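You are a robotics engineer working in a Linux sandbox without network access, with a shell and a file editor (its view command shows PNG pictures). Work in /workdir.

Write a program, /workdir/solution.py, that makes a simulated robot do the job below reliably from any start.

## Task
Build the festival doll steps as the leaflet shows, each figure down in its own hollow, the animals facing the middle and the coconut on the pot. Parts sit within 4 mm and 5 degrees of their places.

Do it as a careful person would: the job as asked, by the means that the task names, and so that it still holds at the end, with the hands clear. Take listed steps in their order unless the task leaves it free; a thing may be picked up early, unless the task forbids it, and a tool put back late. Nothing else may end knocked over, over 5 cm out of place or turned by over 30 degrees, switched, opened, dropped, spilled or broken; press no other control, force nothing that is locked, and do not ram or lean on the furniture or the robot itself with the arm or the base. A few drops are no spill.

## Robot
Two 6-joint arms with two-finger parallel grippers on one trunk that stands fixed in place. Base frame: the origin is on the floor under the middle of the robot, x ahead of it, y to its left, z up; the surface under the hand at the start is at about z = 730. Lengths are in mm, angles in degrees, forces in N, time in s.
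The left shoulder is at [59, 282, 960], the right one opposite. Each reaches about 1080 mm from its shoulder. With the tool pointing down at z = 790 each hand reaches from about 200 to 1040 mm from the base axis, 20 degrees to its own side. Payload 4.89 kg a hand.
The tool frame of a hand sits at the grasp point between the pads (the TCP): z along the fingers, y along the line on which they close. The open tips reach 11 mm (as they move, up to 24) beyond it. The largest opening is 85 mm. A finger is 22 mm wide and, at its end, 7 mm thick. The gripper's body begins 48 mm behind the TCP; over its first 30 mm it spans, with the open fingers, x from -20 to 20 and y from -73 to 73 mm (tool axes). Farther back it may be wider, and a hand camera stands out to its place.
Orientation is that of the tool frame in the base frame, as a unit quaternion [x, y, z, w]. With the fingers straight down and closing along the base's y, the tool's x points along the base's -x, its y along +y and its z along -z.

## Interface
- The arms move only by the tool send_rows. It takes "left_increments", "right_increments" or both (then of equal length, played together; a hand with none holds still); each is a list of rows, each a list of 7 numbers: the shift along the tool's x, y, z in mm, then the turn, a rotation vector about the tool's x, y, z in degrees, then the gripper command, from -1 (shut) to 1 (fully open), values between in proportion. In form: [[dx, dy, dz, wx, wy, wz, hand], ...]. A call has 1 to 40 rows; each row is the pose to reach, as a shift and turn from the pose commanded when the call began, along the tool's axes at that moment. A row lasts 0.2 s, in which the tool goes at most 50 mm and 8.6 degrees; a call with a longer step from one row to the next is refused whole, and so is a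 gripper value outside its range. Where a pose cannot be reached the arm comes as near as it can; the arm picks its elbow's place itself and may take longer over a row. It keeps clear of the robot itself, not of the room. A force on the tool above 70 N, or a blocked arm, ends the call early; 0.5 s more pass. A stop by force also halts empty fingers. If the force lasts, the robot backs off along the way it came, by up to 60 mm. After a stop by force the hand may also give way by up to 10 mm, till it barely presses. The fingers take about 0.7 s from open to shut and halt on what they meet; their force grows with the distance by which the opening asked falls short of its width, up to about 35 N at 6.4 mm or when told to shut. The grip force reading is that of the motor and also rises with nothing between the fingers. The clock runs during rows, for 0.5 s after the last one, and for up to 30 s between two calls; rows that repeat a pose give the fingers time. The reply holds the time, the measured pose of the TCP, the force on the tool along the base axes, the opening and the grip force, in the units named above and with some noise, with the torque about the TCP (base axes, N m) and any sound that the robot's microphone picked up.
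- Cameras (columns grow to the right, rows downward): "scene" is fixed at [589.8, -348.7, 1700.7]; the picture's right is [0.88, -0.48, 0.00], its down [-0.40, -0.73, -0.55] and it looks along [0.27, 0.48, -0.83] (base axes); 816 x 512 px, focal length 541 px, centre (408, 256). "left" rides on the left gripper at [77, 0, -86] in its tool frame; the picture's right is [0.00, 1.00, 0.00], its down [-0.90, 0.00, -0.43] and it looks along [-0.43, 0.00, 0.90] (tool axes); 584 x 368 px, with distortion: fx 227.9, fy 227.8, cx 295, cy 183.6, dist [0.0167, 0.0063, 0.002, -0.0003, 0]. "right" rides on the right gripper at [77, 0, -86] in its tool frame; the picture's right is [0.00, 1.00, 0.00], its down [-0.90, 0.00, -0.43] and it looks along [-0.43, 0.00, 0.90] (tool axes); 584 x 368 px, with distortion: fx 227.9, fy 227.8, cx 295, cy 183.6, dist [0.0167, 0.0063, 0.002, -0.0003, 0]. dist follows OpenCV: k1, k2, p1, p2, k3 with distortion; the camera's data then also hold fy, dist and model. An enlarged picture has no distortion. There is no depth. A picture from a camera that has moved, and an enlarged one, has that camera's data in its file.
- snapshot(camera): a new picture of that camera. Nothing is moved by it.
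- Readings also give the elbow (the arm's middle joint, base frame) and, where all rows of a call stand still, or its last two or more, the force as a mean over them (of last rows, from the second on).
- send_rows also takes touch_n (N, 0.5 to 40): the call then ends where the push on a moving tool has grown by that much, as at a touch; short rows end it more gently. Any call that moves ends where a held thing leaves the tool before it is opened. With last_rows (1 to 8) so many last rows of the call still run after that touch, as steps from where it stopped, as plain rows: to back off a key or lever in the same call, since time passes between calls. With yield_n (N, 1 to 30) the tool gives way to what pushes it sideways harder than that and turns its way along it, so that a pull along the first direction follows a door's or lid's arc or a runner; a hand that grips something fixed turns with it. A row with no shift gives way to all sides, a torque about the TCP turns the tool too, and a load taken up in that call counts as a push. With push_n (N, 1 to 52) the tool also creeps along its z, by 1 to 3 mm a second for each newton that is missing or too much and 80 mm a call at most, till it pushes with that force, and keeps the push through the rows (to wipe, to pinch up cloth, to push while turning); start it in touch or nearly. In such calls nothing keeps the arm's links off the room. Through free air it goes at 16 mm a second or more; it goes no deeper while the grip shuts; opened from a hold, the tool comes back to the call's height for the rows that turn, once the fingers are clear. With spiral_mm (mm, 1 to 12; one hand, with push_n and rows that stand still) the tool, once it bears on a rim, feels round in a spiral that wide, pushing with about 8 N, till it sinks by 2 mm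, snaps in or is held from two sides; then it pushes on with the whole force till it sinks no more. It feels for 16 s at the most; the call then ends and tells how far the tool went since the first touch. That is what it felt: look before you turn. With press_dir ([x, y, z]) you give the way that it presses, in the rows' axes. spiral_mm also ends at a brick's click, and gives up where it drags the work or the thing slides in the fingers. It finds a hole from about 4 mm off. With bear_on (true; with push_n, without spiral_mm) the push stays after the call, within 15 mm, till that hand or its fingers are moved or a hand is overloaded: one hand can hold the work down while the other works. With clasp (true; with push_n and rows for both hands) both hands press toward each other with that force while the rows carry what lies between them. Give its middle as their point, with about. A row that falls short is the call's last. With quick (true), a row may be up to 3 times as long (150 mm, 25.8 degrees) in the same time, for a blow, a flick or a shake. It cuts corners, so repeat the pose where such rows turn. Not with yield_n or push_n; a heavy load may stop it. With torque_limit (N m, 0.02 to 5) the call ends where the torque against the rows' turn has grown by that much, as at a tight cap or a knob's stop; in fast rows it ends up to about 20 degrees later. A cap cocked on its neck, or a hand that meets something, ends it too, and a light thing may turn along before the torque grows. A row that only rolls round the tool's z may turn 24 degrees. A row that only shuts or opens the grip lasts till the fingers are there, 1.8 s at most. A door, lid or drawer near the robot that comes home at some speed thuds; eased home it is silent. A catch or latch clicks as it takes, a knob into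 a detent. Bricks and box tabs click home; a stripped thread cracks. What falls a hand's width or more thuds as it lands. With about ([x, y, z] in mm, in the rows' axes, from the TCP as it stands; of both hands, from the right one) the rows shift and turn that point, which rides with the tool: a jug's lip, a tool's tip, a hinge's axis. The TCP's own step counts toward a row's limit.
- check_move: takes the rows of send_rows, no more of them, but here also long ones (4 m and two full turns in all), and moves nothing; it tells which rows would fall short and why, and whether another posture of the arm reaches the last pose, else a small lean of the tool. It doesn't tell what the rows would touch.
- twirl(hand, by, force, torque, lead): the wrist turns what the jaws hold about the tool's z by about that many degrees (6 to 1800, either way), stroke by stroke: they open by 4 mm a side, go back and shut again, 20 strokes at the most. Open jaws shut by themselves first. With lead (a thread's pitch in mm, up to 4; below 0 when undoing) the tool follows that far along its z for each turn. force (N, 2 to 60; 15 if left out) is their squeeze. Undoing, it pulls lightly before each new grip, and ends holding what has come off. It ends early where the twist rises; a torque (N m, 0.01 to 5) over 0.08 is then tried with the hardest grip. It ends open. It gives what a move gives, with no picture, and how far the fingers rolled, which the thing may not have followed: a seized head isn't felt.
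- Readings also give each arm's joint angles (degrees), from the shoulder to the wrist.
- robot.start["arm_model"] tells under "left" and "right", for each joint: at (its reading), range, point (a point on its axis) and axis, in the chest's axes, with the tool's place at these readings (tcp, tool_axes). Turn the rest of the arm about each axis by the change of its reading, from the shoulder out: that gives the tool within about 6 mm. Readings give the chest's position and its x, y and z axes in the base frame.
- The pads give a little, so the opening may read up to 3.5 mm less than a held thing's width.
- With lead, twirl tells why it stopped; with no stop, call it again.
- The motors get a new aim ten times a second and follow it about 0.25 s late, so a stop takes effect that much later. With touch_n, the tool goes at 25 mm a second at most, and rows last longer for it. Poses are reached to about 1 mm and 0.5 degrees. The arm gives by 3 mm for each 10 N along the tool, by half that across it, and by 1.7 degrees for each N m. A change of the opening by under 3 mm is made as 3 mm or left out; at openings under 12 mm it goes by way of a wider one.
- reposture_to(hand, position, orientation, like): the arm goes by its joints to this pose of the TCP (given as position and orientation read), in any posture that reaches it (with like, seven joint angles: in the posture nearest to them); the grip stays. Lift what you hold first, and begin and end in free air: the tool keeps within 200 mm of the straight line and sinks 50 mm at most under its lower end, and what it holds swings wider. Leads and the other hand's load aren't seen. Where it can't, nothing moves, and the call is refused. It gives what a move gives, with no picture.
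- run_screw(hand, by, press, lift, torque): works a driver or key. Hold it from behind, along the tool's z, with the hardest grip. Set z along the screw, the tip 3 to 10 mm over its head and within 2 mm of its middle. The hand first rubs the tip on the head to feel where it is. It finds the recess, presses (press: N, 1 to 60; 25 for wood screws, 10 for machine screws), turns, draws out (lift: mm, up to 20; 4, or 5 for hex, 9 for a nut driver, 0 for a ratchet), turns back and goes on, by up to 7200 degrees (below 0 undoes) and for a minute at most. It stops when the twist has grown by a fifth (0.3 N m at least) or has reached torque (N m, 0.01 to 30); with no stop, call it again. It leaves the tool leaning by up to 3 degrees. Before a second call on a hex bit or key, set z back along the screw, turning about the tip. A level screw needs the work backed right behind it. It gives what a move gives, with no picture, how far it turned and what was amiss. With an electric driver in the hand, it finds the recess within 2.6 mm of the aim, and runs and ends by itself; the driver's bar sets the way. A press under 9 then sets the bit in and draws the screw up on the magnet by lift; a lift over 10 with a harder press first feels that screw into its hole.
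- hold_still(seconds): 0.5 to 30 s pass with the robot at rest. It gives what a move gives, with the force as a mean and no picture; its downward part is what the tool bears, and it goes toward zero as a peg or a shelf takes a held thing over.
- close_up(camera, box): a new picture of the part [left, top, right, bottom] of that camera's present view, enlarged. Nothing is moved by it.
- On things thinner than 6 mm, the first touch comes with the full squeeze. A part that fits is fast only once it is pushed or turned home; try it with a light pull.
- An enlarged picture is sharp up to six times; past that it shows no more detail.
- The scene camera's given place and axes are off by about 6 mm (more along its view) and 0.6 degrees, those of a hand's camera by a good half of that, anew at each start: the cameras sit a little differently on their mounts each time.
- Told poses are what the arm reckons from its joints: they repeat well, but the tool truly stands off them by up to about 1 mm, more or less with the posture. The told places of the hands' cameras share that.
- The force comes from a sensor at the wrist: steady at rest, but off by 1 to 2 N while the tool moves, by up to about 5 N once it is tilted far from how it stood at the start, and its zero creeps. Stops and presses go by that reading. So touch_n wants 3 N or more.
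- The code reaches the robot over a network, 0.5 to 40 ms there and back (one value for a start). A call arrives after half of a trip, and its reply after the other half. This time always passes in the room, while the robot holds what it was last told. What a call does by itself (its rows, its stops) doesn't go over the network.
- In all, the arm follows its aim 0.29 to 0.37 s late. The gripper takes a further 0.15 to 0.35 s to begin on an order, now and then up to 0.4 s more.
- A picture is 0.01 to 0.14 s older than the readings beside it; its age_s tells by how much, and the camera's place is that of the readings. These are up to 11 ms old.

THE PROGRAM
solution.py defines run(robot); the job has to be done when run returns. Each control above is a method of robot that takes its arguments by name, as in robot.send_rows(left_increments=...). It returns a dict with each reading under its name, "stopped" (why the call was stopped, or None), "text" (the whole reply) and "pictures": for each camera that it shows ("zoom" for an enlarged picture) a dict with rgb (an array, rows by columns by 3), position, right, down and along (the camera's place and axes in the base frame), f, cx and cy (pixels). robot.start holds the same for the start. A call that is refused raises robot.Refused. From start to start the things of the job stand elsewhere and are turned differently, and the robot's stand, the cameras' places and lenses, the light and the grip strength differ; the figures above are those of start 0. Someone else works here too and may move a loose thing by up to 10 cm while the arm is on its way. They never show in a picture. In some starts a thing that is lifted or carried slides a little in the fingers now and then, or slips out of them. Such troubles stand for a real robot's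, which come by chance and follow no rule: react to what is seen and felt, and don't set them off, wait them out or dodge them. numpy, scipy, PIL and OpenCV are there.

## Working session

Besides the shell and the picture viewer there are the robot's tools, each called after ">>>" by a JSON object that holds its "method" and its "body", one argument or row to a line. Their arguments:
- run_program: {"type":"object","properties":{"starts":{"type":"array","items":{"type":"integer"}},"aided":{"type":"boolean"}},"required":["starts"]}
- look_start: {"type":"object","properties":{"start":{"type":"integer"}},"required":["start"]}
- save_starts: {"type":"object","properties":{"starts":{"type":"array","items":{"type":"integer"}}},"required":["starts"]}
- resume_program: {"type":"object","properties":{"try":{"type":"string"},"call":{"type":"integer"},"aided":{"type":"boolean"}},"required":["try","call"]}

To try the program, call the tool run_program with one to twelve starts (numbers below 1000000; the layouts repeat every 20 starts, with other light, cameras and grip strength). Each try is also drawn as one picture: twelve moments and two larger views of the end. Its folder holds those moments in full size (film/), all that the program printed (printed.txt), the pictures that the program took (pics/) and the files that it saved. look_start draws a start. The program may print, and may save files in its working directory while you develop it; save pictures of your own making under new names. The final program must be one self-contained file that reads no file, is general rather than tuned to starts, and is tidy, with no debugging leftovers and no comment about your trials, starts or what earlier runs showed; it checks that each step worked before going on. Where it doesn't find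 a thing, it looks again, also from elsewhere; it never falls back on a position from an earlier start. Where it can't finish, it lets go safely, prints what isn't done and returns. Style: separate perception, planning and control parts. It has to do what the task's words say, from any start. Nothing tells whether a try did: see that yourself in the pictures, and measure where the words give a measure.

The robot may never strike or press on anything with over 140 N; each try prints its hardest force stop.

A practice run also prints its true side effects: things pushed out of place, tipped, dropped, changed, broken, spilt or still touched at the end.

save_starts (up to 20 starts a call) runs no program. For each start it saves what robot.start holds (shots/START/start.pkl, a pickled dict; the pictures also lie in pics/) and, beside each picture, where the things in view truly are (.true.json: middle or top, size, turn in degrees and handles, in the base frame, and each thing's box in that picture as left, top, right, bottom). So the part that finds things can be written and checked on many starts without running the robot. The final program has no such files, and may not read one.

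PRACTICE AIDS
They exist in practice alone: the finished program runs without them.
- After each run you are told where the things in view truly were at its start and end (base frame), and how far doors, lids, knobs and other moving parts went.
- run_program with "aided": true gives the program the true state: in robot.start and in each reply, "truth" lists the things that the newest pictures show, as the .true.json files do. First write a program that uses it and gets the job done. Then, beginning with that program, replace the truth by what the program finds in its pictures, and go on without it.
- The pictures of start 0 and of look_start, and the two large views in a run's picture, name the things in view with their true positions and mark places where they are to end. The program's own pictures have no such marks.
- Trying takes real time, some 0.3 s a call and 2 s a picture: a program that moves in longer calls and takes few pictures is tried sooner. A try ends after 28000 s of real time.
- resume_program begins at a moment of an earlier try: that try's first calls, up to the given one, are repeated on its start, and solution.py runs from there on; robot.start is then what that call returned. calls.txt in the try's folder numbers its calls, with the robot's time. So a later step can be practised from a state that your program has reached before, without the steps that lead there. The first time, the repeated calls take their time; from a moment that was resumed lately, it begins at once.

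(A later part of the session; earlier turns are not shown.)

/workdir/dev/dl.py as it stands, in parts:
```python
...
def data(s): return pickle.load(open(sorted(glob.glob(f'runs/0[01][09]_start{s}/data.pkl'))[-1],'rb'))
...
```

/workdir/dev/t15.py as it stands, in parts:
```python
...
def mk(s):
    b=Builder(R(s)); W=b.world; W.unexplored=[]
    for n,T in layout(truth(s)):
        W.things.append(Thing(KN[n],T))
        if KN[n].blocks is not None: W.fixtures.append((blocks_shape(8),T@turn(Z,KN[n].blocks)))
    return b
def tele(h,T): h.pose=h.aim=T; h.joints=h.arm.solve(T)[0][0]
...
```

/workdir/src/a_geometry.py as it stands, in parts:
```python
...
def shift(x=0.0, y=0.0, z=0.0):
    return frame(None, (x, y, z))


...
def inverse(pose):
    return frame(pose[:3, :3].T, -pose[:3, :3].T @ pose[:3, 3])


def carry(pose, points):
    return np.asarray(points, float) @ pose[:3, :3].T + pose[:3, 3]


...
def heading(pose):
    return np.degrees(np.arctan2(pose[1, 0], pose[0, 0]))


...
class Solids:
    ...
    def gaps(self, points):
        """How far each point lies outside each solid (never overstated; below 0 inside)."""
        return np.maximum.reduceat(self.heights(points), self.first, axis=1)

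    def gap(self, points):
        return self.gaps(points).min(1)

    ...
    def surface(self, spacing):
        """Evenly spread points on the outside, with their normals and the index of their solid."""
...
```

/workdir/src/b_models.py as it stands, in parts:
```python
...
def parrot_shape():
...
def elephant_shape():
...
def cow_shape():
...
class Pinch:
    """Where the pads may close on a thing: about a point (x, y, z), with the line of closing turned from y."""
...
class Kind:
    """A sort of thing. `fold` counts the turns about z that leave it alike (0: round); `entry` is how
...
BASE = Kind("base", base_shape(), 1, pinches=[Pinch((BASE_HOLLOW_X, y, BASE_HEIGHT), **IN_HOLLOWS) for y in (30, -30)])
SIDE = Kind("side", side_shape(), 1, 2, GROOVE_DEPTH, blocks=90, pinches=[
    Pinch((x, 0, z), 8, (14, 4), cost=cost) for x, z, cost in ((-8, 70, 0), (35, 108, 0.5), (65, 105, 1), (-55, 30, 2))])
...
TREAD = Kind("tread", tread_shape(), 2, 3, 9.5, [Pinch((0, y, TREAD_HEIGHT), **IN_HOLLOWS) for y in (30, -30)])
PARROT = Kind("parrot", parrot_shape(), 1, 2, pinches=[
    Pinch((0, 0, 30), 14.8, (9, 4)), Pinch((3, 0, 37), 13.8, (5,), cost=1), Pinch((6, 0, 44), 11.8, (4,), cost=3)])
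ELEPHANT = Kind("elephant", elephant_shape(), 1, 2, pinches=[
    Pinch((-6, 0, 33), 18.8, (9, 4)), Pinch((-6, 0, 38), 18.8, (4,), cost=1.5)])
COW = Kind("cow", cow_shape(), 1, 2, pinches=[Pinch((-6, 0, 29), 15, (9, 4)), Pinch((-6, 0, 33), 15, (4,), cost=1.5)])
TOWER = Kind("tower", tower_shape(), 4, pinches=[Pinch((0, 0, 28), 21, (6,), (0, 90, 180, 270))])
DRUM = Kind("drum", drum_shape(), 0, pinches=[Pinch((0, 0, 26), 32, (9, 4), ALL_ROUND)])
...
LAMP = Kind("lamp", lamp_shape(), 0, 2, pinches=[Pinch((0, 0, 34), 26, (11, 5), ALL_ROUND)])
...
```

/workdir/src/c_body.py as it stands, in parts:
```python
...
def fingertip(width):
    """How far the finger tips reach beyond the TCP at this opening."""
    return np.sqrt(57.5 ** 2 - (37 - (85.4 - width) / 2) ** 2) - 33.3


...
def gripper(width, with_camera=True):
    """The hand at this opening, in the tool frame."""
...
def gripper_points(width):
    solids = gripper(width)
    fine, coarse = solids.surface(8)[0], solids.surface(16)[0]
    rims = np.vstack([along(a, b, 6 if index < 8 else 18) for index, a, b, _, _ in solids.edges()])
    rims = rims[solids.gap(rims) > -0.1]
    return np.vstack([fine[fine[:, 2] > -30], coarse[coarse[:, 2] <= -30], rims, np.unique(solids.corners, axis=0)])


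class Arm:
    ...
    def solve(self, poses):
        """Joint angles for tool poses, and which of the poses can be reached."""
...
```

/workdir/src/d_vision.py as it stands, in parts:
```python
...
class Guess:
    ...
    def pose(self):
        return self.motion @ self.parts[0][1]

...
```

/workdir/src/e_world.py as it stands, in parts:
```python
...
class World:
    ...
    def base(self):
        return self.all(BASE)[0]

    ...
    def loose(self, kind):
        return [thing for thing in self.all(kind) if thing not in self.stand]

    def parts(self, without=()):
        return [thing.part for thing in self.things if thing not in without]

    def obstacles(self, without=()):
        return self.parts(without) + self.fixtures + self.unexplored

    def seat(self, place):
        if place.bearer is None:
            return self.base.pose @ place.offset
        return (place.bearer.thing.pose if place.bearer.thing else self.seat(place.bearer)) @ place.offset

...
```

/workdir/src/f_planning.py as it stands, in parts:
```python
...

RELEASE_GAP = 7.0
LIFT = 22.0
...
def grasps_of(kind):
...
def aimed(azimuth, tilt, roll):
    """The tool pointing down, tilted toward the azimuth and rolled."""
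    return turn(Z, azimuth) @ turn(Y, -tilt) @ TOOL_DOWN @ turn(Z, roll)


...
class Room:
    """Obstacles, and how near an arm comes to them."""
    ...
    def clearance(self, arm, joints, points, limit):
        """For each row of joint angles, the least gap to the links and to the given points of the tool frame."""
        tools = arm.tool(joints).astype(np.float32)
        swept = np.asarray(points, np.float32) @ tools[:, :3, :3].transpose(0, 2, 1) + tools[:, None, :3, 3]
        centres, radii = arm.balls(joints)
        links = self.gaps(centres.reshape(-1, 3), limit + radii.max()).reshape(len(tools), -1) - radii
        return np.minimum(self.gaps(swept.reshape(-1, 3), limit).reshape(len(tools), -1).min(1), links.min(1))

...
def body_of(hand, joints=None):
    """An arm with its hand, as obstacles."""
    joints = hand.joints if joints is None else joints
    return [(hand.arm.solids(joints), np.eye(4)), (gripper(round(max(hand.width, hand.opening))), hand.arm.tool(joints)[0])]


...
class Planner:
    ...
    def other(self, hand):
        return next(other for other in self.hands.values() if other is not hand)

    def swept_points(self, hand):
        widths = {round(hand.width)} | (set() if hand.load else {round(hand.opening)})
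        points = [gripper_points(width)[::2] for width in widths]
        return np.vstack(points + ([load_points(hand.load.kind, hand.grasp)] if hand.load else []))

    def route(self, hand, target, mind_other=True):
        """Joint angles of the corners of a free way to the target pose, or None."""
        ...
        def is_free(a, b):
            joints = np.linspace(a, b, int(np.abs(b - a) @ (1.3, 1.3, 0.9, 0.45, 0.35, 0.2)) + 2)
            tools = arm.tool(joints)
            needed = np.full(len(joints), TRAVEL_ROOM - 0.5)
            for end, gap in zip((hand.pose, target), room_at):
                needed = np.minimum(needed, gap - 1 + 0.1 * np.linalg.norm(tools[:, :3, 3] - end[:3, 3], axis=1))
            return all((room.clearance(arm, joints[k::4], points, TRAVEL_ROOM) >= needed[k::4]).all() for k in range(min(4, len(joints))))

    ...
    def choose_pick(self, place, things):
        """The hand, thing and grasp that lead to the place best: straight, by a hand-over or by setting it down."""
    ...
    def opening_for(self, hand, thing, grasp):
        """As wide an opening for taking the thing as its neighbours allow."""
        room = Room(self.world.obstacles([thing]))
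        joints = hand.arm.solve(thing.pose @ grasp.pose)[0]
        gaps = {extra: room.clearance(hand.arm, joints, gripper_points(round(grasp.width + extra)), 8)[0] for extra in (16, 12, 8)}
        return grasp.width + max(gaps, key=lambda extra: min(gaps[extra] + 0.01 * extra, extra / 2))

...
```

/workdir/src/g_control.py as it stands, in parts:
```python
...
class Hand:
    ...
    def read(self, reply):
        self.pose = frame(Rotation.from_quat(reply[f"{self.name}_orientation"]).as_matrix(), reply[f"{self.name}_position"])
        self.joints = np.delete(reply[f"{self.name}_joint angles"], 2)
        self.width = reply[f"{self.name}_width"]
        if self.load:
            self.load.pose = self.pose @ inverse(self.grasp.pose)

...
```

View /workdir/start0/pics/000_scene.png

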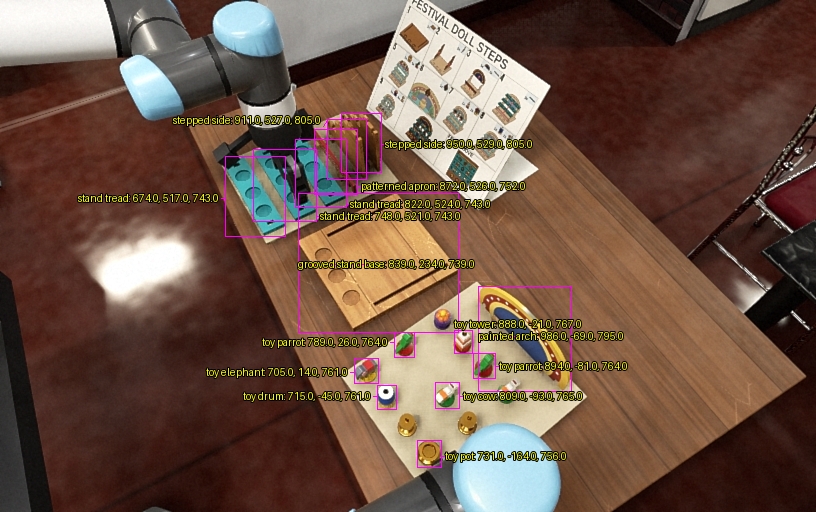

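```bash
cd /workdir; cat > dev/t16.py <<'E'
exec(open('dev/t15.py').read().split("if __name__")[0])
b=mk(2); W,P=b.world,b.planner
for pl in W.places:
    if pl.kind in(ELEPHANT,COW,LAMP,PARROT):
        h=b.hands['left' if 'left' in pl.name else 'right']; room=Room(W.obstacles(W.loose(pl.kind)))
        print(pl.name)
        rows={}
        for g in grasps_of(pl.kind):
            T=W.seat(pl)@g.pose; z=g.pose[:3,2]; tl=round(np.degrees(np.arctan2(z[0],-z[2])))
            tip=carry(g.pose,[0,0,fingertip(g.width)])
            if pl.kind is LAMP: continue
            if g.pose[0,0]>0: continue
            gp=[room.gaps(carry(T,gripper_points(round(g.width+e))),10).min() for e in(7,4)]
            rows.setdefault(round(g.cost-(tl/35)**2,1),[]).append(f'{tl}:{gp[0]:.1f}/{gp[1]:.1f}')
        for k,v in rows.items(): print('  ',k,' '.join(v))
    pl.thing=W.loose(pl.kind)[0]; pl.thing.pose=W.seat(pl)
E
python3 dev/t16.py
```

```text
left parrot
   0.0 0:-2.7/-3.4 10:-2.7/-3.4 20:-2.7/-3.4 30:-2.7/-3.4 40:-2.7/-3.4 50:-2.7/-3.4 60:-2.7/-3.4 70:-2.7/-3.4 80:-2.7/-3.4
   1.0 0:-2.7/-3.4 10:-2.7/-3.0 20:-2.2/-2.3 30:-0.4/-0.3 40:-0.4/0.4 50:-0.8/-1.0 60:-2.5/-3.0 70:-2.5/-3.0 80:-2.5/-3.4 0:-3.0/-2.5 10:-0.7/-0.8 20:1.5/1.7 30:2.2/2.5 40:2.0/1.9 50:0.1/0.0 60:-2.7/-2.5 70:-3.0/-2.5 80:-3.0/-3.1
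   0.5 -10:-2.7/-3.4 -20:-2.7/-3.4 -30:-2.7/-3.4 -40:-2.7/-3.4 -50:-3.0/-3.4 -60:-3.4/-3.4 -70:-3.4/-3.4 -80:-10.3/-10.3
   1.5 -10:-2.7/-3.4 -20:-2.7/-3.4 -30:-2.7/-3.4 -40:-2.7/-3.4 -50:-3.0/-3.4 -60:-3.0/-3.4 -70:-3.4/-3.4 -80:-8.6/-9.5 -10:-3.0/-2.8 -20:-3.0/-3.1 -30:-3.0/-3.1 -40:-3.0/-3.1 -50:-3.0/-3.1 -60:-3.0/-3.1 -70:-3.4/-3.4 -80:-4.9/-4.9
   3.0 0:2.1/2.0 10:3.9/4.5 20:6.0/6.6 30:6.3/7.1 40:5.6/5.6 50:3.0/4.5 60:0.5/0.4 70:-3.0/-2.5 80:-3.0/-3.2
   3.5 -10:-2.5/-1.5 -20:-3.2/-1.7 -30:-3.4/-2.5 -40:-3.4/-2.5 -50:-3.4/-2.8 -60:-3.4/-3.2 -70:-3.4/-3.4 -80:-3.4/-3.4
right parrot
   0.0 0:-3.2/-3.0 10:-3.2/-3.0 20:-3.2/-3.0 30:-3.2/-3.0 40:-3.2/-3.0 50:-3.2/-3.0 60:-3.2/-3.0 70:-3.2/-3.0 80:-3.2/-3.0
   1.0 0:-3.2/-3.0 10:-3.2/-3.0 20:-2.2/-2.3 30:0.2/0.1 40:0.1/-0.0 50:-1.5/-1.1 60:-2.6/-3.0 70:-2.6/-3.0 80:-2.6/-3.0 0:-3.0/-2.5 10:-0.7/-0.8 20:1.8/2.0 30:2.3/2.4 40:1.9/2.4 50:-0.2/-0.3 60:-2.7/-2.5 70:-3.0/-2.8 80:-3.0/-3.5
   0.5 -10:-3.2/-3.0 -20:-3.2/-3.0 -30:-3.2/-3.0 -40:-3.2/-3.0 -50:-3.2/-3.0 -60:-3.4/-3.4 -70:-3.4/-3.4 -80:-10.3/-10.3
   1.5 -10:-3.2/-3.0 -20:-3.2/-3.0 -30:-3.2/-3.0 -40:-3.2/-3.0 -50:-3.2/-3.0 -60:-5.9/-5.9 -70:-5.5/-5.5 -80:-8.6/-9.5 -10:-3.3/-3.1 -20:-3.3/-3.1 -30:-3.3/-3.1 -40:-3.3/-3.1 -50:-3.3/-3.1 -60:-3.3/-3.5 -70:-3.4/-3.5 -80:-4.9/-4.9
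   3.0 0:2.1/2.0 10:3.9/4.5 20:6.0/6.6 30:6.3/7.3 40:5.6/5.6 50:3.0/4.2 60:0.5/0.4 70:-3.0/-1.8 80:-3.0/-3.2
   3.5 -10:-2.5/-1.5 -20:-3.0/-2.9 -30:-3.0/-2.9 -40:-3.0/-2.9 -50:-3.0/-3.2 -60:-3.0/-3.2 -70:-5.9/-5.9 -80:-6.4/-6.4
left elephant
   0.0 0:-0.4/-0.3 10:-3.1/-2.8 20:0.1/1.0 30:1.0/2.5 40:0.5/1.1 50:-3.0/-3.0 60:-5.0/-5.1 70:-4.8/-4.8 80:-5.2/-5.1
   1.0 0:-0.4/0.2 10:-2.5/-1.9 20:1.0/2.0 30:1.0/2.5 40:1.0/2.5 50:-1.0/-1.1 60:-5.5/-5.5 70:-4.5/-4.5 80:-5.0/-5.0
   0.5 -10:-2.4/-2.1 -20:-2.3/-2.4 -30:-2.8/-2.2 -40:-4.9/-5.0 -50:-10.2/-10.2 -60:-8.3/-8.2 -70:-8.8/-9.1 -80:-10.0/-10.6
   1.5 -10:-3.3/-2.1 -20:-2.6/-2.1 -30:-2.1/-1.9 -40:-4.7/-4.6 -50:-10.3/-10.3 -60:-10.8/-10.7 -70:-10.3/-10.4 -80:-8.6/-9.2 0:0.1/0.2 10:-0.3/0.2 20:1.0/2.5 30:1.0/2.5 40:1.0/2.5 50:1.0/2.5 60:-2.5/-1.5 70:-4.7/-4.8 80:-4.5/-4.5
   2.0 -10:0.1/0.2 -20:-0.6/-0.7 -30:-0.1/0.4 -40:-2.6/-2.5 -50:-10.8/-10.9 -60:-9.8/-9.8 -70:-5.7/-5.7 -80:-7.6/-7.6
right elephant
   0.0 0:-1.4/-0.3 10:-3.1/-2.8 20:-0.1/1.1 30:1.0/2.5 40:0.5/1.1 50:-3.0/-3.0 60:-5.3/-5.2 70:-4.8/-4.8 80:-5.2/-5.1
   1.0 0:-0.4/0.6 10:-2.5/-1.9 20:1.0/2.0 30:1.0/2.5 40:1.0/2.5 50:-1.0/-1.1 60:-5.5/-5.5 70:-4.8/-4.7 80:-5.0/-5.0
   0.5 -10:-0.4/1.1 -20:-3.5/-2.3 -30:-3.1/-2.2 -40:-4.5/-4.6 -50:-10.2/-10.2 -60:-6.2/-6.6 -70:-6.2/-6.6 -80:-10.0/-10.0
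   1.5 -10:-0.4/1.1 -20:-3.5/-2.3 -30:-3.1/-1.9 -40:-4.7/-4.6 -50:-10.9/-10.8 -60:-6.7/-7.0 -70:-5.2/-5.2 -80:-9.2/-9.2 0:-0.4/1.0 10:-0.3/1.0 20:1.0/2.5 30:1.0/2.5 40:1.0/2.5 50:1.0/2.5 60:-2.5/-1.5 70:-5.4/-5.3 80:-4.5/-4.5
   2.0 -10:0.1/1.6 -20:-0.6/-0.7 -30:-0.1/0.6 -40:-2.9/-3.0 -50:-10.8/-10.9 -60:-8.2/-8.6 -70:-6.0/-6.0 -80:-5.5/-5.5
left cow
   0.0 0:-4.6/-3.9 10:-2.2/-1.5 20:-2.8/-2.7 30:-2.2/-0.8 40:-1.3/-1.4 50:-5.4/-5.5 60:-4.7/-4.7 70:-5.5/-5.4 80:-5.4/-5.4
   1.0 0:-2.7/-1.8 10:-1.3/-1.5 20:-1.9/-1.4 30:-0.4/0.1 40:1.0/0.9 50:-3.8/-3.9 60:-4.4/-4.3 70:-4.4/-4.4 80:-4.5/-4.5
   0.5 -10:-4.6/-3.3 -20:-3.8/-3.8 -30:-2.8/-2.9 -40:-3.7/-3.7 -50:-5.3/-5.2 -60:-5.5/-5.4 -70:-11.1/-11.1 -80:-12.1/-12.1
   1.5 -10:-0.9/-0.9 -20:-2.9/-2.1 -30:-2.8/-1.6 -40:-4.6/-4.5 -50:-4.0/-4.0 -60:-5.3/-5.2 -70:-8.5/-8.5 -80:-14.7/-14.7 0:-1.2/-0.6 10:-0.4/-0.1 20:-0.5/0.1 30:0.2/1.1 40:1.7/1.7 50:-1.0/0.1 60:-5.5/-5.4 70:-4.5/-4.5 80:-5.0/-5.0
   2.0 -10:-0.8/0.7 -20:-1.7/-1.6 -30:-2.2/-1.6 -40:-1.8/-1.8 -50:-3.2/-3.1 -60:-5.5/-5.4 -70:-5.3/-5.3 -80:-14.7/-14.7
right cow
   0.0 0:-3.8/-3.9 10:-2.1/-1.4 20:-2.6/-2.7 30:-1.5/-0.5 40:-1.3/-1.4 50:-5.5/-5.4 60:-5.1/-5.0 70:-5.0/-5.0 80:-5.4/-5.4
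   1.0 0:-2.7/-1.4 10:-2.1/-0.6 20:-2.0/-0.6 30:0.0/0.1 40:1.0/0.9 50:-3.8/-3.9 60:-4.6/-4.7 70:-5.0/-4.4 80:-4.7/-4.8
   0.5 -10:-5.3/-4.1 -20:-4.2/-3.7 -30:-3.0/-2.9 -40:-4.7/-4.7 -50:-5.3/-5.2 -60:-5.5/-5.4 -70:-11.1/-11.1 -80:-12.1/-12.1
   1.5 -10:-1.1/-0.5 -20:-1.9/-0.5 -30:-3.0/-1.8 -40:-2.7/-1.8 -50:-4.0/-4.0 -60:-5.2/-5.2 -70:-8.5/-8.5 -80:-14.7/-14.7 0:-0.8/-0.7 10:-0.7/-0.5 20:-0.6/-0.4 30:0.2/1.1 40:1.7/1.7 50:-1.0/0.1 60:-5.5/-5.4 70:-4.7/-4.8 80:-5.0/-5.0
   2.0 -10:-1.1/0.7 -20:-0.8/0.7 -30:-2.5/-1.8 -40:-2.2/-2.2 -50:-3.2/-3.1 -60:-5.5/-5.4 -70:-5.3/-5.3 -80:-14.7/-14.7
left lamp
right lamp
```

```bash
cd /workdir; cat > dev/t17.py <<'E'
exec(open('dev/dl.py').read())
D=data(3); print({k:(v['rgb'].shape,v['f']) for k,v in D.items() if isinstance(v,dict) and 'rgb' in v})
E
python3 dev/t17.py; ls runs; ls runs/010_start0 | head; cat dev/mont.py; cat dev/e2.py | head -80
```

```text
{'wideL': ((372, 584, 3), 233.4), 'wideR': ((372, 584, 3), 233.4), 'figs': ((372, 584, 3), 262.3), 'figs0': ((372, 584, 3), 375.2), 'figs1': ((372, 584, 3), 375.0), 'figsB': ((372, 584, 3), 284.0), 'tray': ((372, 584, 3), 288.1), 'trayB': ((372, 584, 3), 327.0), 'leaf': ((372, 584, 3), 299.8), 'cl0': ((372, 584, 3), 356.8), 'cl1': ((372, 584, 3), 334.8), 'cl2': ((372, 584, 3), 329.1), 'cl3': ((372, 584, 3), 326.2), 'cl4': ((372, 584, 3), 367.0), 'cr0': ((372, 584, 3), 435.8), 'cr1': ((372, 584, 3), 304.2), 'cr2': ((372, 584, 3), 289.0), 'cr3': ((372, 584, 3), 293.8), 'cr4': ((372, 584, 3), 382.6), 'scene': ((512, 816, 3), 586.0), 'sceneB': ((512, 816, 3), 2276.3), 'sceneR': ((512, 816, 3), 1237.7), 'sceneL': ((512, 816, 3), 1962.2)}
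002_start1
003_start2
004_start2
005_start2
006_start2
007_start2
008_start2
009_start3
010_start0
010_start1
010_start10
010_start15
010_start18
010_start5
010_start8
calls.txt
data.pkl
film
film.png
pics
printed.txt
solution.py
import cv2,numpy as np,sys
def mont(files,cols,out,scale=1.0):
    ims=[cv2.imread(f) if isinstance(f,str) else f for f in files]
    h,w=ims[0].shape[:2]; w=int(w*scale);h=int(h*scale)
    ims=[cv2.resize(i,(w,h),interpolation=cv2.INTER_AREA if scale<1 else cv2.INTER_CUBIC) for i in ims]
    while len(ims)%cols: ims.append(np.zeros_like(ims[0]))
    cv2.imwrite(out,np.vstack([np.hstack(ims[i:i+cols]) for i in range(0,len(ims),cols)]))
if __name__=='__main__':
    mont(sys.argv[4:],int(sys.argv[2]),sys.argv[1],float(sys.argv[3]))
import pickle,time
class H:
    def __init__(s,robot,name): s.r=robot; s.name=name; s.arm=Arm(name); s.read(robot.start)
    def read(s,r):
        s.pose=frame(Rotation.from_quat(r[s.name+'_orientation']).as_matrix(),r[s.name+'_position']); s.q=np.delete(r[s.name+'_joint angles'],2)
    def go(s,T):
        q,ok=s.arm.solve(T)
        if not ok[0]: print('unreach',s.name,q.round()); return False
        for k in range(2,60):
            P=s.arm.tool(s.q+(q[0]-s.q)*np.linspace(0,1,k)[:,None]); d=np.array([apart(a,b) for a,b in zip(P[:-1],P[1:])])
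            if d[:,0].max()<45 and d[:,1].max()<8: break
        P=list(P[1:])+[P[-1]]*2
        while P:
            n=min(len(P),20); rows=[[*map(float,untwist(inverse(s.pose)@p)),1.] for p in P[:n]]; P=P[n:]
            r=s.r.send_rows(**{s.name+'_increments':rows}); s.read(r)
        return True
def aimed(target,dist,az,tilt,roll): return frame(None,target)@turn(Z,az)@turn(Y,-tilt)@TOOL_DOWN@turn(Z,roll)@shift(0,0,-dist)
def run(robot):
    global T0; T0=time.time()
    L,R=H(robot,'left'),H(robot,'right'); D={}
    tr=robot.start['truth']; g=lambda n:[x for x in tr if n in x['name']][0]
    def pic(name,h,pts=None,box_=None):
        if h=='scene':
            p=robot.start['pictures']['scene']; cam=frame(np.array([p['right'],p['down'],p['along']]).T,p['position']); f,c,size=p['f'],np.array([408,256]),np.array([816,512])
        else: cam=h.pose@CAMERA_ON_TOOL; f,c,size=228,np.array([295,184]),np.array([584,368])
        if pts is None: b=[0,0,*size]
        else:
            k=carry(inverse(cam),pts); uv=c+f*k[:,:2]/k[:,2:]; lo,hi=np.clip(uv.min(0)-4,0,size),np.clip(uv.max(0)+4,0,size); b=[*lo,*hi]
        try: r=robot.close_up(camera=h if h=='scene' else h.name,box=[float(v) for v in b])
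        except robot.Refused as e: print(name,e); return
        p=r['pictures']['zoom']; D[name]={**p,'tool':None if h=='scene' else h.pose,'q':(L.q,R.q),'truth':r.get('truth')}

    B=shift(*g('base')['centre'][:2],730)@turn(Z,g('base')['yaw']+90); bp=carry(B,box(-125,125,-122,122,0,18)); bc=B[:3,3]+[0,0,18]
    parkL,parkR=aimed((480,480,1020),0,0,0,0),aimed((480,-420,1020),0,0,0,0)
    R.go(aimed((830,-100,740),300,20,10,0)); L.go(aimed((830,400,740),300,0,10,0))
    pic('wideL',L); pic('wideR',R)
    R.go(aimed((820,-100,740),190,0,20,0)); pic('figs',R,box(680,1000,-260,60,738,800)); pic('figs0',R,box(680,920,-260,-90,738,790)); pic('figs1',R,box(680,920,-110,60,738,790))
    R.go(aimed((820,-100,740),190,70,25,0)); pic('figsB',R,box(680,1000,-260,60,738,800))
    L.go(aimed((830,540,760),210,0,20,0)); pic('tray',L,box(640,980,400,680,738,800))
    L.go(aimed((860,540,760),230,50,25,0)); pic('trayB',L,box(700,980,400,680,738,860))
    L.go(aimed((1100,520,860),200,20,55,0)); pic('leaf',L,box(1040,1200,330,730,740,1000))
    for k,(az,tilt,roll) in enumerate([(-10,50,0),(25,30,100),(-10,10,160),(-45,30,-100),(-10,15,0)]):
        if L.go(aimed(bc,170,az,tilt,roll)): pic(f'cl{k}',L,bp)
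    L.go(parkL)
    for k,(az,tilt,roll) in enumerate([(40,55,0),(65,35,100),(40,28,160),(15,40,-100),(40,28,0)]):
        if R.go(aimed(bc,170,az,tilt,roll)): pic(f'cr{k}',R,bp)
    R.go(parkR)
    pic('scene','scene'); pic('sceneB','scene',bp); pic('sceneR','scene',box(660,1020,-280,80,738,800)); pic('sceneL','scene',box(640,980,400,680,738,860))
    D['truth']=tr; pickle.dump(D,open('data.pkl','wb'))
    print('real',T0,time.time())
```

```bash
cd /workdir; cat dev/t4.py | head -30; ls runs/00[3-8]_start2 | head -80; ls runs/00[3-8]_start2/pics | head -100 | tr '\n' ' '
```

```text
exec(open('dev/t1.py').read().split("if __name__")[0]); exec(open('src/b_models.py').read())
import glob,sys,os
x=np.load('dev/mr2.npy');MR=x[:6];ML=np.array([2.721,-1.121,-4.659,-.129,.295,.176])
F=dict(eleA=(709.5,24,'elephant',179),drum=(708,-36,'drum',0),lampA=(707,-96,'lamp',0),pot=(706,-156,'pot',0),coco=(705,-216,'coconut',0),parA=(795,22,'parrot',-1),cowA=(792,-98,'cow',-1),lampB=(791,-158,'lamp',0),eleB=(790,-218,'elephant',179),bask=(884,21,'basket',-1),tower=(883,-39,'tower',-1),parB=(882,-99,'parrot',-1),cowB=(879,-159,'cow',-1))
def draw(v,cam,S,T,sz=260):
    i,ol=S.seen_edges(carry(inverse(T),cam[:3,3])); uv=v.proj(cam,carry(T,S.edge_points[i]))
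    c=(uv.min(0)+uv.max(0))/2; k=sz/((uv.max(0)-uv.min(0)).max()*1.12)
    A=np.array([[-k,0,sz/2+k*c[0]],[0,-k,sz/2+k*c[1]]]); im=cv2.warpAffine(v.p['rgb'],A,(sz,sz),flags=cv2.INTER_CUBIC)[...,::-1].copy()
    for p in uv@A[:,:2].T+A[:,2]: cv2.circle(im,tuple((p*16).astype(int)),14,(255,255,0),-1,cv2.LINE_AA,4)
    return im
def fitfig(n):
    px,py,kind,yaw=F[n]; S=globals()[kind+'_shape'](); T=shift(px,py-.7,739.3)@turn(Z,yaw)
    fs=sorted(glob.glob(f'runs/006_start2/f?_{n}.pkl'))+glob.glob(f'runs/007_start2/s_{n}.pkl')
    Vs=[V(f) for f in fs]
    for v,f in zip(Vs,fs):
        v.name=os.path.basename(f)[:-4]; left=v.name[0]=='s' and n in('parA','bask','eleA','tower')
        v.cam=v.told@twist(ML if left else MR); v.c=v.c+((0,-.8) if left else x[12:14])*np.array(v.f/342)
    for rad in(10,6,4,3):
        M=[match(v,v.cam,S,T,rad) for v in Vs]
        f=lambda x:np.concatenate([((v.proj(v.cam,carry(T@twist(np.r_[x[:3],0,0,x[3]]),P))-q)*nn).sum(1) for v,(P,q,nn) in zip(Vs,M)]+[x[3:]])
        s=least_squares(f,np.zeros(4),loss='cauchy',f_scale=rad/4); T=T@twist(np.r_[s.x[:3],0,0,s.x[3]])
    print(n,np.round(T[:3,3],2),round(heading(T),1),np.round(np.median(abs(s.fun)),2),[v.name[:2] for v in Vs])
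    if os.environ.get('PP'):
        own=lambda P:np.abs(S.gaps(P)).argmin(1); K=len(S.hulls); lo=np.array([h.min_bound for h in S.hulls]);hi=np.array([h.max_bound for h in S.hulls])
        M=[match(v,v.cam,S,T,v.f/170*1.2) for v in Vs]; O=[own(P) if len(P) else np.zeros(0,int) for P,q,nn in M]; rnd=kind not in('parrot','cow','elephant')
        def warp(P,o,x):
            d=x.reshape(K,5)[o]; a=(P-lo[o])/(hi[o]-lo[o]); b=np.c_[d[:,0]*(1-a[:,0])+d[:,1]*a[:,0],d[:,2]*(a[:,1]-.5),d[:,3]*(1-a[:,2])+d[:,4]*a[:,2]]
            if rnd: b[:,0]=d[:,2]*(a[:,0]-.5)
            return P+b
        f=lambda x:np.concatenate([((v.proj(v.cam,carry(T,warp(P,o,x)))-q)*nn).sum(1)/(v.f/170) for v,(P,q,nn),o in zip(Vs,M,O)]+[x*.15])
runs/003_start2:
base1.pkl
base1.png
base1z.pkl
base1z.png
calls.txt
fig1.pkl
fig1.png
fig1z.pkl
fig1z.png
film
film.png
leaf1.pkl
leaf1.png
leaf1a.pkl
leaf1a.png
leaf_scene.pkl
leaf_scene.png
pics
printed.txt
solution.py
tray1.pkl
tray1.png

runs/004_start2:
calls.txt
film
film.png
fin.pkl
fin.png
pics
printed.txt
s1.pkl
s1.png
s2.pkl
s2.png
s3.pkl
s3.png
s4.pkl
s4.png
s5.pkl
s5.png
s6.pkl
s6.png
s7.pkl
s7.png
s8.pkl
s8.png
s9.pkl
s9.png
solution.py
top.pkl
top.png

runs/005_start2:
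arch0.pkl
arch0.png
arch0_0.pkl
arch0_0.png
arch0_1.pkl
arch0_1.png
arch0_2.pkl
arch0_2.png
arch1.pkl
arch1.png
arch1_0.pkl
arch1_0.png
arch1_1.pkl
arch1_1.png
arch1_2.pkl
arch1_2.png
calls.txt
film
film.png
fin.pkl
fin.png
pics
printed.txt
s3.pkl
s3.png
runs/003_start2/pics: 000_left.json 000_left.png 000_right.json 000_right.png 000_scene.json 000_scene.png 001_zoom.json 001_zoom.png 003_left.json 003_left.png 004_zoom.json 004_zoom.png 006_left.json 006_left.png 007_zoom.json 007_zoom.png 010_left.json 010_left.png 012_right.json 012_right.png 013_zoom.json 013_zoom.png  runs/004_start2/pics: 000_left.json 000_left.png 000_right.json 000_right.png 000_scene.json 000_scene.png 003_zoom.json 003_zoom.png 006_zoom.json 006_zoom.png 008_zoom.json 008_zoom.png 010_zoom.json 010_zoom.png 013_zoom.json 013_zoom.png 015_zoom.json 015_zoom.png 017_zoom.json 017_zoom.png 019_zoom.json 019_zoom.png 022_zoom.json 022_zoom.png 024_zoom.json 024_zoom.png 026_zoom.json 026_zoom.png  runs/005_start2/pics: 000_left.json 000_left.png 000_right.json 000_right.png 000_scene.json 000_scene.png 003_zoom.json 003_zoom.png 004_zoom.json 004_zoom.png 005_zoom.json 005_zoom.png 006_zoom.json 006_zoom.png 007_zoom.json 007_zoom.png 008_zoom.json 008_zoom.png 012_left.json 012_left.png 013_zoom.json 013_zoom.png 014_zoom.json 014_zoom.png 015_zoom.json 015_zoom.png 016_zoom.json 016_zoom.png 017_zoom.json 017_zoom.png 019_left.json 019_left.png 020_zoom.json 020_zoom.png 021_zoom.json 021_zoom.png 022_zoom.json 022_zoom.png 023_zoom.json 023_zoom.png 024_zoom.json 024_zoom.png 027_left.json 027_left.png 028_zoom.json 
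```

```bash
cd /workdir; ls runs/00[67]_start2/*.png | grep -E "ele|cow|par|coco|pot" | tr '\n' ' '; python3 dev/mont.py view/a.png 4 0.62 $(ls runs/00[67]_start2/*_{eleA,cowA,parA,parB}.png | sort -t_ -k3 | head -16)
```

```text
runs/006_start2/f0_coco.png runs/006_start2/f0_cowA.png runs/006_start2/f0_eleA.png runs/006_start2/f0_eleB.png runs/006_start2/f0_parA.png runs/006_start2/f0_pot.png runs/006_start2/f1_coco.png runs/006_start2/f1_cowA.png runs/006_start2/f1_eleB.png runs/006_start2/f1_parA.png runs/006_start2/f1_pot.png runs/006_start2/f2_cowA.png runs/006_start2/f2_cowB.png runs/006_start2/f2_parB.png runs/006_start2/f2_pot.png runs/006_start2/f3_coco.png runs/006_start2/f3_cowA.png runs/006_start2/f3_cowB.png runs/006_start2/f3_eleB.png runs/006_start2/f3_parB.png runs/006_start2/f3_pot.png runs/006_start2/f4_cowA.png runs/006_start2/f4_cowB.png runs/006_start2/f4_parB.png runs/006_start2/f5_parA.png runs/006_start2/f6_cowA.png runs/006_start2/f6_cowB.png runs/006_start2/f6_eleA.png runs/006_start2/f6_eleB.png runs/006_start2/f6_parA.png runs/006_start2/f6_parB.png runs/006_start2/f6_pot.png runs/006_start2/f7_coco.png runs/006_start2/f7_cowA.png runs/006_start2/f7_cowB.png runs/006_start2/f7_eleB.png runs/006_start2/f7_parA.png runs/006_start2/f7_parB.png runs/006_start2/f7_pot.png runs/006_start2/f8_cowA.png runs/006_start2/f8_cowB.png runs/006_start2/f8_eleB.png runs/006_start2/f8_parA.png runs/006_start2/f8_parB.png runs/007_start2/s_coco.png runs/007_start2/s_cowB.png runs/007_start2/s_eleA.png runs/007_start2/s_eleB.png runs/007_start2/s_parA.png runs/007_start2/s_pot.png 
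```

View /workdir/view/a.png

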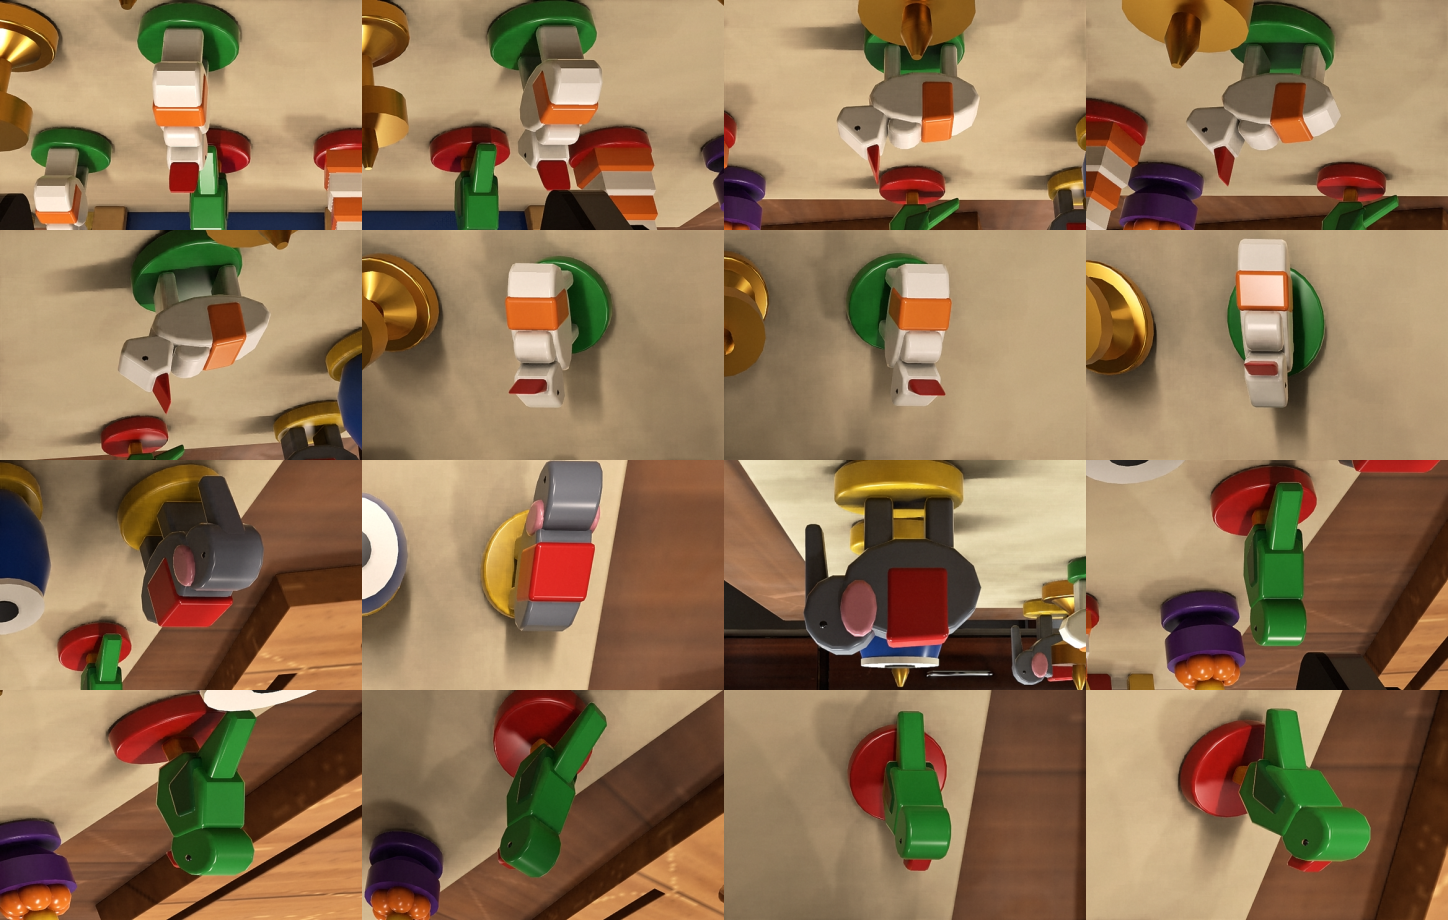

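```bash
cd /workdir; cat > dev/t16.py <<'E'
exec(open('dev/t15.py').read().split("if __name__")[0])
b=mk(2); W,P=b.world,b.planner
for pl in W.places:
    if pl.name in('left cow','left elephant','left parrot'):
        print(pl.name); k=pl.kind
        w={COW:15,ELEPHANT:18.8,PARROT:13.8}[k]
        for pt,d in {COW:[((-6,0,33),4),((-6,0,33),7),((-8,0,33),4),((-7,0,35),4)],ELEPHANT:[((-6,0,33),9),((-6,0,33),4),((-6,0,38),4)],PARROT:[((1,0,37),6),((1,0,37),3),((0,0,35),3)]}[k]:
            o=[]
            for tl in (0,10,20,25,30,35,40,45,50):
                T=W.seat(pl)@shift(*pt)@aimed(0,tl,0)@shift(0,0,d-fingertip(w)); G=gripper(round(w+5)); pts=np.vstack([G.surface(2)[0],G.corners])
                best=min(((t.kind.shape.gap(carry(inverse(t.pose)@T,pts)).min(),t.kind.name,t) for t in W.stand),key=lambda e:e[0])
                i=best[2].kind.shape.gap(carry(inverse(best[2].pose)@T,pts)).argmin()
                o.append(f'{tl}:{best[0]:.1f}{best[1][:3]}{np.abs(G.gaps(pts[i:i+1])).argmin()%4}')
            print('  ',pt,d,' '.join(o))
    pl.thing=W.loose(pl.kind)[0]; pl.thing.pose=W.seat(pl)
b=mk(2); W,P=b.world,b.planner
h=b.hands['left']; tele(b.hands['right'],PARKED['right']); pl=W.places[0]
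_,th,g=P.choose_pick(pl,W.loose(SIDE)); print(_.name,g.pose,g.back); th.pose=W.seat(pl); pl.thing=th; h.width=h.opening=16; tele(h,th.pose@g.pose@shift(0,0,-g.back))
h2,th,g=P.choose_pick(W.places[1],W.loose(SIDE)); h.opening=P.opening_for(h,th,g); T=th.pose@g.pose@shift(0,0,-g.back); print(h2.name,h.opening,g.pose,g.back)
room=Room(W.obstacles([None])+body_of(P.other(h))); q,ok=h.arm.solve([h.pose,T]); print(q,ok,room.clearance(h.arm,q,P.swept_points(h),18))
print(P.route(h,T))
E
python3 dev/t16.py
```

```text
left parrot
   (1, 0, 37) 6 0:-3.1arc2 10:-1.5arc2 20:0.8arc2 25:1.7arc2 30:2.2arc2 35:2.1arc2 40:1.9arc2 45:1.0arc2 50:-0.1arc2
   (1, 0, 37) 3 0:-1.9arc2 10:1.1arc2 20:3.1arc2 25:4.2arc2 30:4.5arc2 35:4.5arc2 40:4.1arc2 45:3.5arc2 50:2.2arc2
   (0, 0, 35) 3 0:-2.9arc2 10:-0.1arc2 20:2.0arc2 25:3.0arc2 30:3.7arc2 35:3.7arc2 40:3.7arc2 45:2.6arc2 50:1.7arc2
left elephant
   (-6, 0, 33) 9 0:-5.1par3 10:-3.5par3 20:0.9par2 25:2.0tre1 30:2.0tre1 35:2.0tre1 40:0.9tre2 45:-0.5tre2 50:-2.9tre2
   (-6, 0, 33) 4 0:-3.3par3 10:-1.8par3 20:2.0tre1 25:2.0tre1 30:2.0tre1 35:2.0tre1 40:2.0tre1 45:1.3tre2 50:-0.5tre2
   (-6, 0, 38) 4 0:-1.3par3 10:0.5par3 20:2.0tre1 25:2.0tre1 30:2.0tre1 35:2.0tre1 40:2.0tre1 45:2.0tre1 50:2.0tre1
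left cow
   (-6, 0, 33) 4 0:-1.5ele3 10:-1.4ele3 20:-1.0ele3 25:0.4ele3 30:0.6ele3 35:1.2ele2 40:1.6ele2 45:1.7tre2 50:0.3tre2
   (-6, 0, 33) 7 0:-2.5ele3 10:-2.5ele3 20:-1.5ele3 25:-0.4ele3 30:0.4ele3 35:1.0ele3 40:1.2ele2 45:1.4tre2 50:-1.7tre2
   (-8, 0, 33) 4 0:-1.4ele3 10:-1.3ele3 20:-0.6ele3 25:0.6ele3 30:1.2ele2 35:1.2ele2 40:3.5ele2 45:1.7tre2 50:0.3tre2
   (-7, 0, 35) 4 0:-0.8ele3 10:-0.4ele3 20:0.2ele3 25:0.6ele2 30:1.2ele2 35:1.2ele2 40:3.1ele2 45:3.2tre2 50:1.5tre2
left [[ -0.98   0.     0.17 -11.5 ]
 [  0.     1.     0.     0.  ]
 [ -0.17   0.    -0.98  89.87]
 [  0.     0.     0.     1.  ]] 42.53216761712233
left 24 [[-1.    0.    0.   -8.  ]
 [ 0.    1.    0.    0.  ]
 [-0.    0.   -1.   80.17]
 [ 0.    0.    0.    1.  ]] 51.50000000000001
[[  -2.57   43.13   74.4   127.45   91.29    7.32]
 [ -16.66   67.17   24.76   91.93   90.   -106.66]] [ True  True] [13.03 13.  ]
None
```

```bash
cd /workdir; python3 - <<'E'
import re
def sub(f,a,b):
    s=open(f).read(); assert s.count(a)==1,(f,a,s.count(a)); open(f,'w').write(s.replace(a,b))
sub('src/b_models.py','''PARROT = Kind("parrot", parrot_shape(), 1, 2, pinches=[
    Pinch((0, 0, 30), 14.8, (9, 4)), Pinch((3, 0, 37), 13.8, (5,), cost=1), Pinch((6, 0, 44), 11.8, (4,), cost=3)])
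ELEPHANT = Kind("elephant", elephant_shape(), 1, 2, pinches=[
    Pinch((-6, 0, 33), 18.8, (9, 4)), Pinch((-6, 0, 38), 18.8, (4,), cost=1.5)])
COW = Kind("cow", cow_shape(), 1, 2, pinches=[Pinch((-6, 0, 29), 15, (9, 4)), Pinch((-6, 0, 33), 15, (4,), cost=1.5)])''',
'''PARROT = Kind("parrot", parrot_shape(), 1, 2, pinches=[
    Pinch((0, 0, 30), 14.8, (6,)), Pinch((1, 0, 37), 13.8, (5.5, 3), cost=1)])
ELEPHANT = Kind("elephant", elephant_shape(), 1, 2, pinches=[
    Pinch((-6, 0, 33), 18.8, (8, 4)), Pinch((-6, 0, 38), 18.8, (4,), cost=2)])
COW = Kind("cow", cow_shape(), 1, 2, pinches=[
    Pinch((-6, 0, 29), 15, (6,)), Pinch((-8, 0, 33), 15, (5, 3), tilts=(20, 30, 40, 44, 60), cost=1)])''')
sub('src/f_planning.py','RELEASE_GAP = 7.0','RELEASE_GAP = 5.0')
sub('src/f_planning.py','gap - 1 + 0.1 * np.linalg.norm','min(gap - 1, 6) + 0.07 * np.linalg.norm')
E
time python3 dev/t15.py v 2 & python3 dev/t15.py v 3; wait
```

```text
1101
3 pull15 left_side:lt10c1r2>c0r4(2s) right_side:lt0c0r4>c0r4(2s) arch:rt20c1r2>HO23>c2r3(2s) apron:lt0c0r2>c0r4(1s) low_tread:lt0c0r3>c0r3(1s) middle_tread:lt0c0r3>c0r3(1s) top_tread:lt0c0r3>c2r4(1s) pot:lt0c0r3>c1r4(6s) left_parrot:lt30c3r3>c1r4[4s](5s) right_parrot:!NOPICK(15s) coconut:lt0c1r3>c1r3(4s) tower:lt10c0r3>c0r4(2s) left_elephant:lt30c1r3>c6r4(3s) right_elephant:rt0c0r2>SPOT2lt30c1r3>c6r4(3s) drum:lt0c0r3>c0r3(5s) left_cow:lt40c3r3>c3r4[5s](6s) right_cow:lt40c3r4[3s]>c3r3(5s) basket:lt0c0r3>c0r4[4s](12s) left_lamp:lt0c0r2>c0r3(7s) right_lamp:lt10c0r3>c0r3(3s)
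1101
2 pull0 left_side:lt10c1r2>c0r3(2s) right_side:lt0c0r4>c0r4(2s) arch:rt40c3r2>HO23>c0r3(2s) apron:lt0c0r3>c0r4(2s) low_tread:lt0c0r3>c0r4(2s) middle_tread:lt0c0r3>c0r4(1s) top_tread:lt0c0r3>c2r3(1s) pot:lt10c0r3>c1r4(6s) left_parrot:lt30c3r3>c1r4[4s](5s) right_parrot:!NOPICK(14s) coconut:lt10c1r3>c3r3(4s) tower:lt20c0r3>c0r3(2s) left_elephant:lt20c2r2>c6r3(2s) right_elephant:!NOPICK(30s) drum:lt0c0r3>c0r3(7s) left_cow:lt40c3r3>c3r4[4s](5s) right_cow:rt40c3r2>c3r4(1s) basket:lt10c0r4>c1r4[3s](9s) left_lamp:lt0c0r2>c0r3(3s) right_lamp:lt10c0r3>c0r3(2s)
real	1m47.667s
user	1m48.347s
sys	0m0.513s
```

```bash
cd /workdir; cat > dev/t16.py <<'E'
exec(open('dev/t15.py').read().split("if __name__")[0])
for s in range(20):
    b=mk(s); W,P=b.world,b.planner; B=W.base.pose.copy()
    beside=Room(W.parts([W.base]))
    o=f'{s} base {B[0,3]:.0f} {B[1,3]:.0f} {heading(B):.0f} gap {beside.gaps(carry(B,BASE.shape.edge_points),60).min():.0f}/{beside.gaps(carry(B@shift(-44),BASE.shape.edge_points),60).min():.0f}'
    for pull in (0,44):
        W.base.pose=B@shift(-pull)
        for nm in('right parrot','left parrot'):
            pl=[p for p in W.places if p.name==nm][0]; o+=f' |{pull} {nm[0]}'
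            for tl in(10,20,30):
                T=shift(0,0,15)@W.seat(pl)@shift(1,0,37)@aimed(0,tl,0)@shift(0,0,3-fingertip(14))
                o+=' '+'/'.join(f'{h.arm.solve(T)[0][0,2]:.0f}' for h in b.hands.values())
    print(o)
E
python3 dev/t16.py
```

```text
0 base 839 234 3 gap 31/32 |0 r 0/0 0/0 0/0 |0 l 42/0 45/0 47/0 |44 r 36/0 27/0 14/0 |44 l 56/0 59/0 61/0
1 base 852 209 1 gap 23/25 |0 r 0/0 0/0 0/0 |0 l 34/0 37/0 40/0 |44 r 27/0 14/0 0/0 |44 l 50/0 53/0 55/0
2 base 855 229 10 gap 31/28 |0 r 0/0 0/0 0/0 |0 l 41/0 46/0 51/0 |44 r 20/0 0/0 0/0 |44 l 55/0 60/0 63/0
3 base 858 236 -1 gap 20/18 |0 r 0/0 0/0 0/0 |0 l 30/0 32/0 34/0 |44 r 31/0 23/0 10/0 |44 l 48/0 50/0 51/0
4 base 837 223 4 gap 18/14 |0 r 0/0 0/0 0/0 |0 l 43/0 46/0 49/0 |44 r 34/0 24/0 3/0 |44 l 57/0 60/0 62/0
5 base 794 228 2 gap 35/35 |0 r 36/0 28/0 17/0 |0 l 56/0 58/0 60/0 |44 r 51/0 45/0 39/25 |44 l 67/0 69/0 71/0
6 base 819 222 0 gap 27/35 |0 r 24/0 11/0 0/0 |0 l 47/0 49/0 50/0 |44 r 44/0 37/0 30/15 |44 l 60/0 62/0 63/0
7 base 807 231 -2 gap 60/60 |0 r 34/0 27/0 18/0 |0 l 49/0 51/0 52/0 |44 r 50/0 45/0 40/24 |44 l 62/0 63/0 64/0
8 base 849 217 -3 gap 20/16 |0 r 0/0 0/0 0/0 |0 l 32/0 34/0 35/0 |44 r 33/0 26/0 17/0 |44 l 49/0 50/0 51/0
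9 base 863 226 -3 gap 17/23 |0 r 0/0 0/0 0/0 |0 l 24/0 26/0 28/0 |44 r 28/0 20/0 5/0 |44 l 45/0 46/0 47/0
10 base 852 220 -5 gap 22/20 |0 r 0/0 0/0 0/0 |0 l 28/0 29/0 30/0 |44 r 34/0 29/0 21/0 |44 l 47/0 48/0 48/0
11 base 830 226 -1 gap 39/45 |0 r 19/0 0/0 0/0 |0 l 42/0 44/0 45/0 |44 r 41/0 35/0 27/0 |44 l 56/0 58/0 59/0
12 base 808 237 -3 gap 25/23 |0 r 35/0 29/0 21/0 |0 l 49/0 50/0 50/0 |44 r 51/0 46/0 42/24 |44 l 62/0 62/0 63/0
13 base 833 224 -4 gap 24/22 |0 r 20/0 5/0 0/0 |0 l 38/0 40/0 40/0 |44 r 41/0 37/0 31/13 |44 l 54/0 55/0 55/0
14 base 840 220 0 gap 17/15 |0 r 0/0 0/0 0/0 |0 l 39/0 41/0 43/0 |44 r 35/0 28/0 17/0 |44 l 54/0 56/0 57/0
15 base 840 217 -4 gap 24/17 |0 r 10/0 0/0 0/0 |0 l 35/0 36/0 37/0 |44 r 38/0 32/0 25/10 |44 l 51/0 52/0 53/0
16 base 816 224 -1 gap 25/31 |0 r 27/0 17/0 0/0 |0 l 47/0 49/0 50/0 |44 r 45/0 40/0 33/19 |44 l 60/0 62/0 63/0
17 base 840 220 0 gap 19/21 |0 r 0/0 0/0 0/0 |0 l 39/0 41/0 43/0 |44 r 35/0 28/0 17/0 |44 l 54/0 56/0 57/0
18 base 832 209 3 gap 24/24 |0 r 0/0 0/0 0/0 |0 l 44/0 47/0 50/0 |44 r 35/0 25/0 7/0 |44 l 57/0 60/0 63/0
19 base 831 233 2 gap 24/25 |0 r 16/0 0/0 0/0 |0 l 44/0 47/0 49/0 |44 r 39/0 32/0 23/0 |44 l 58/0 60/0 62/0
```

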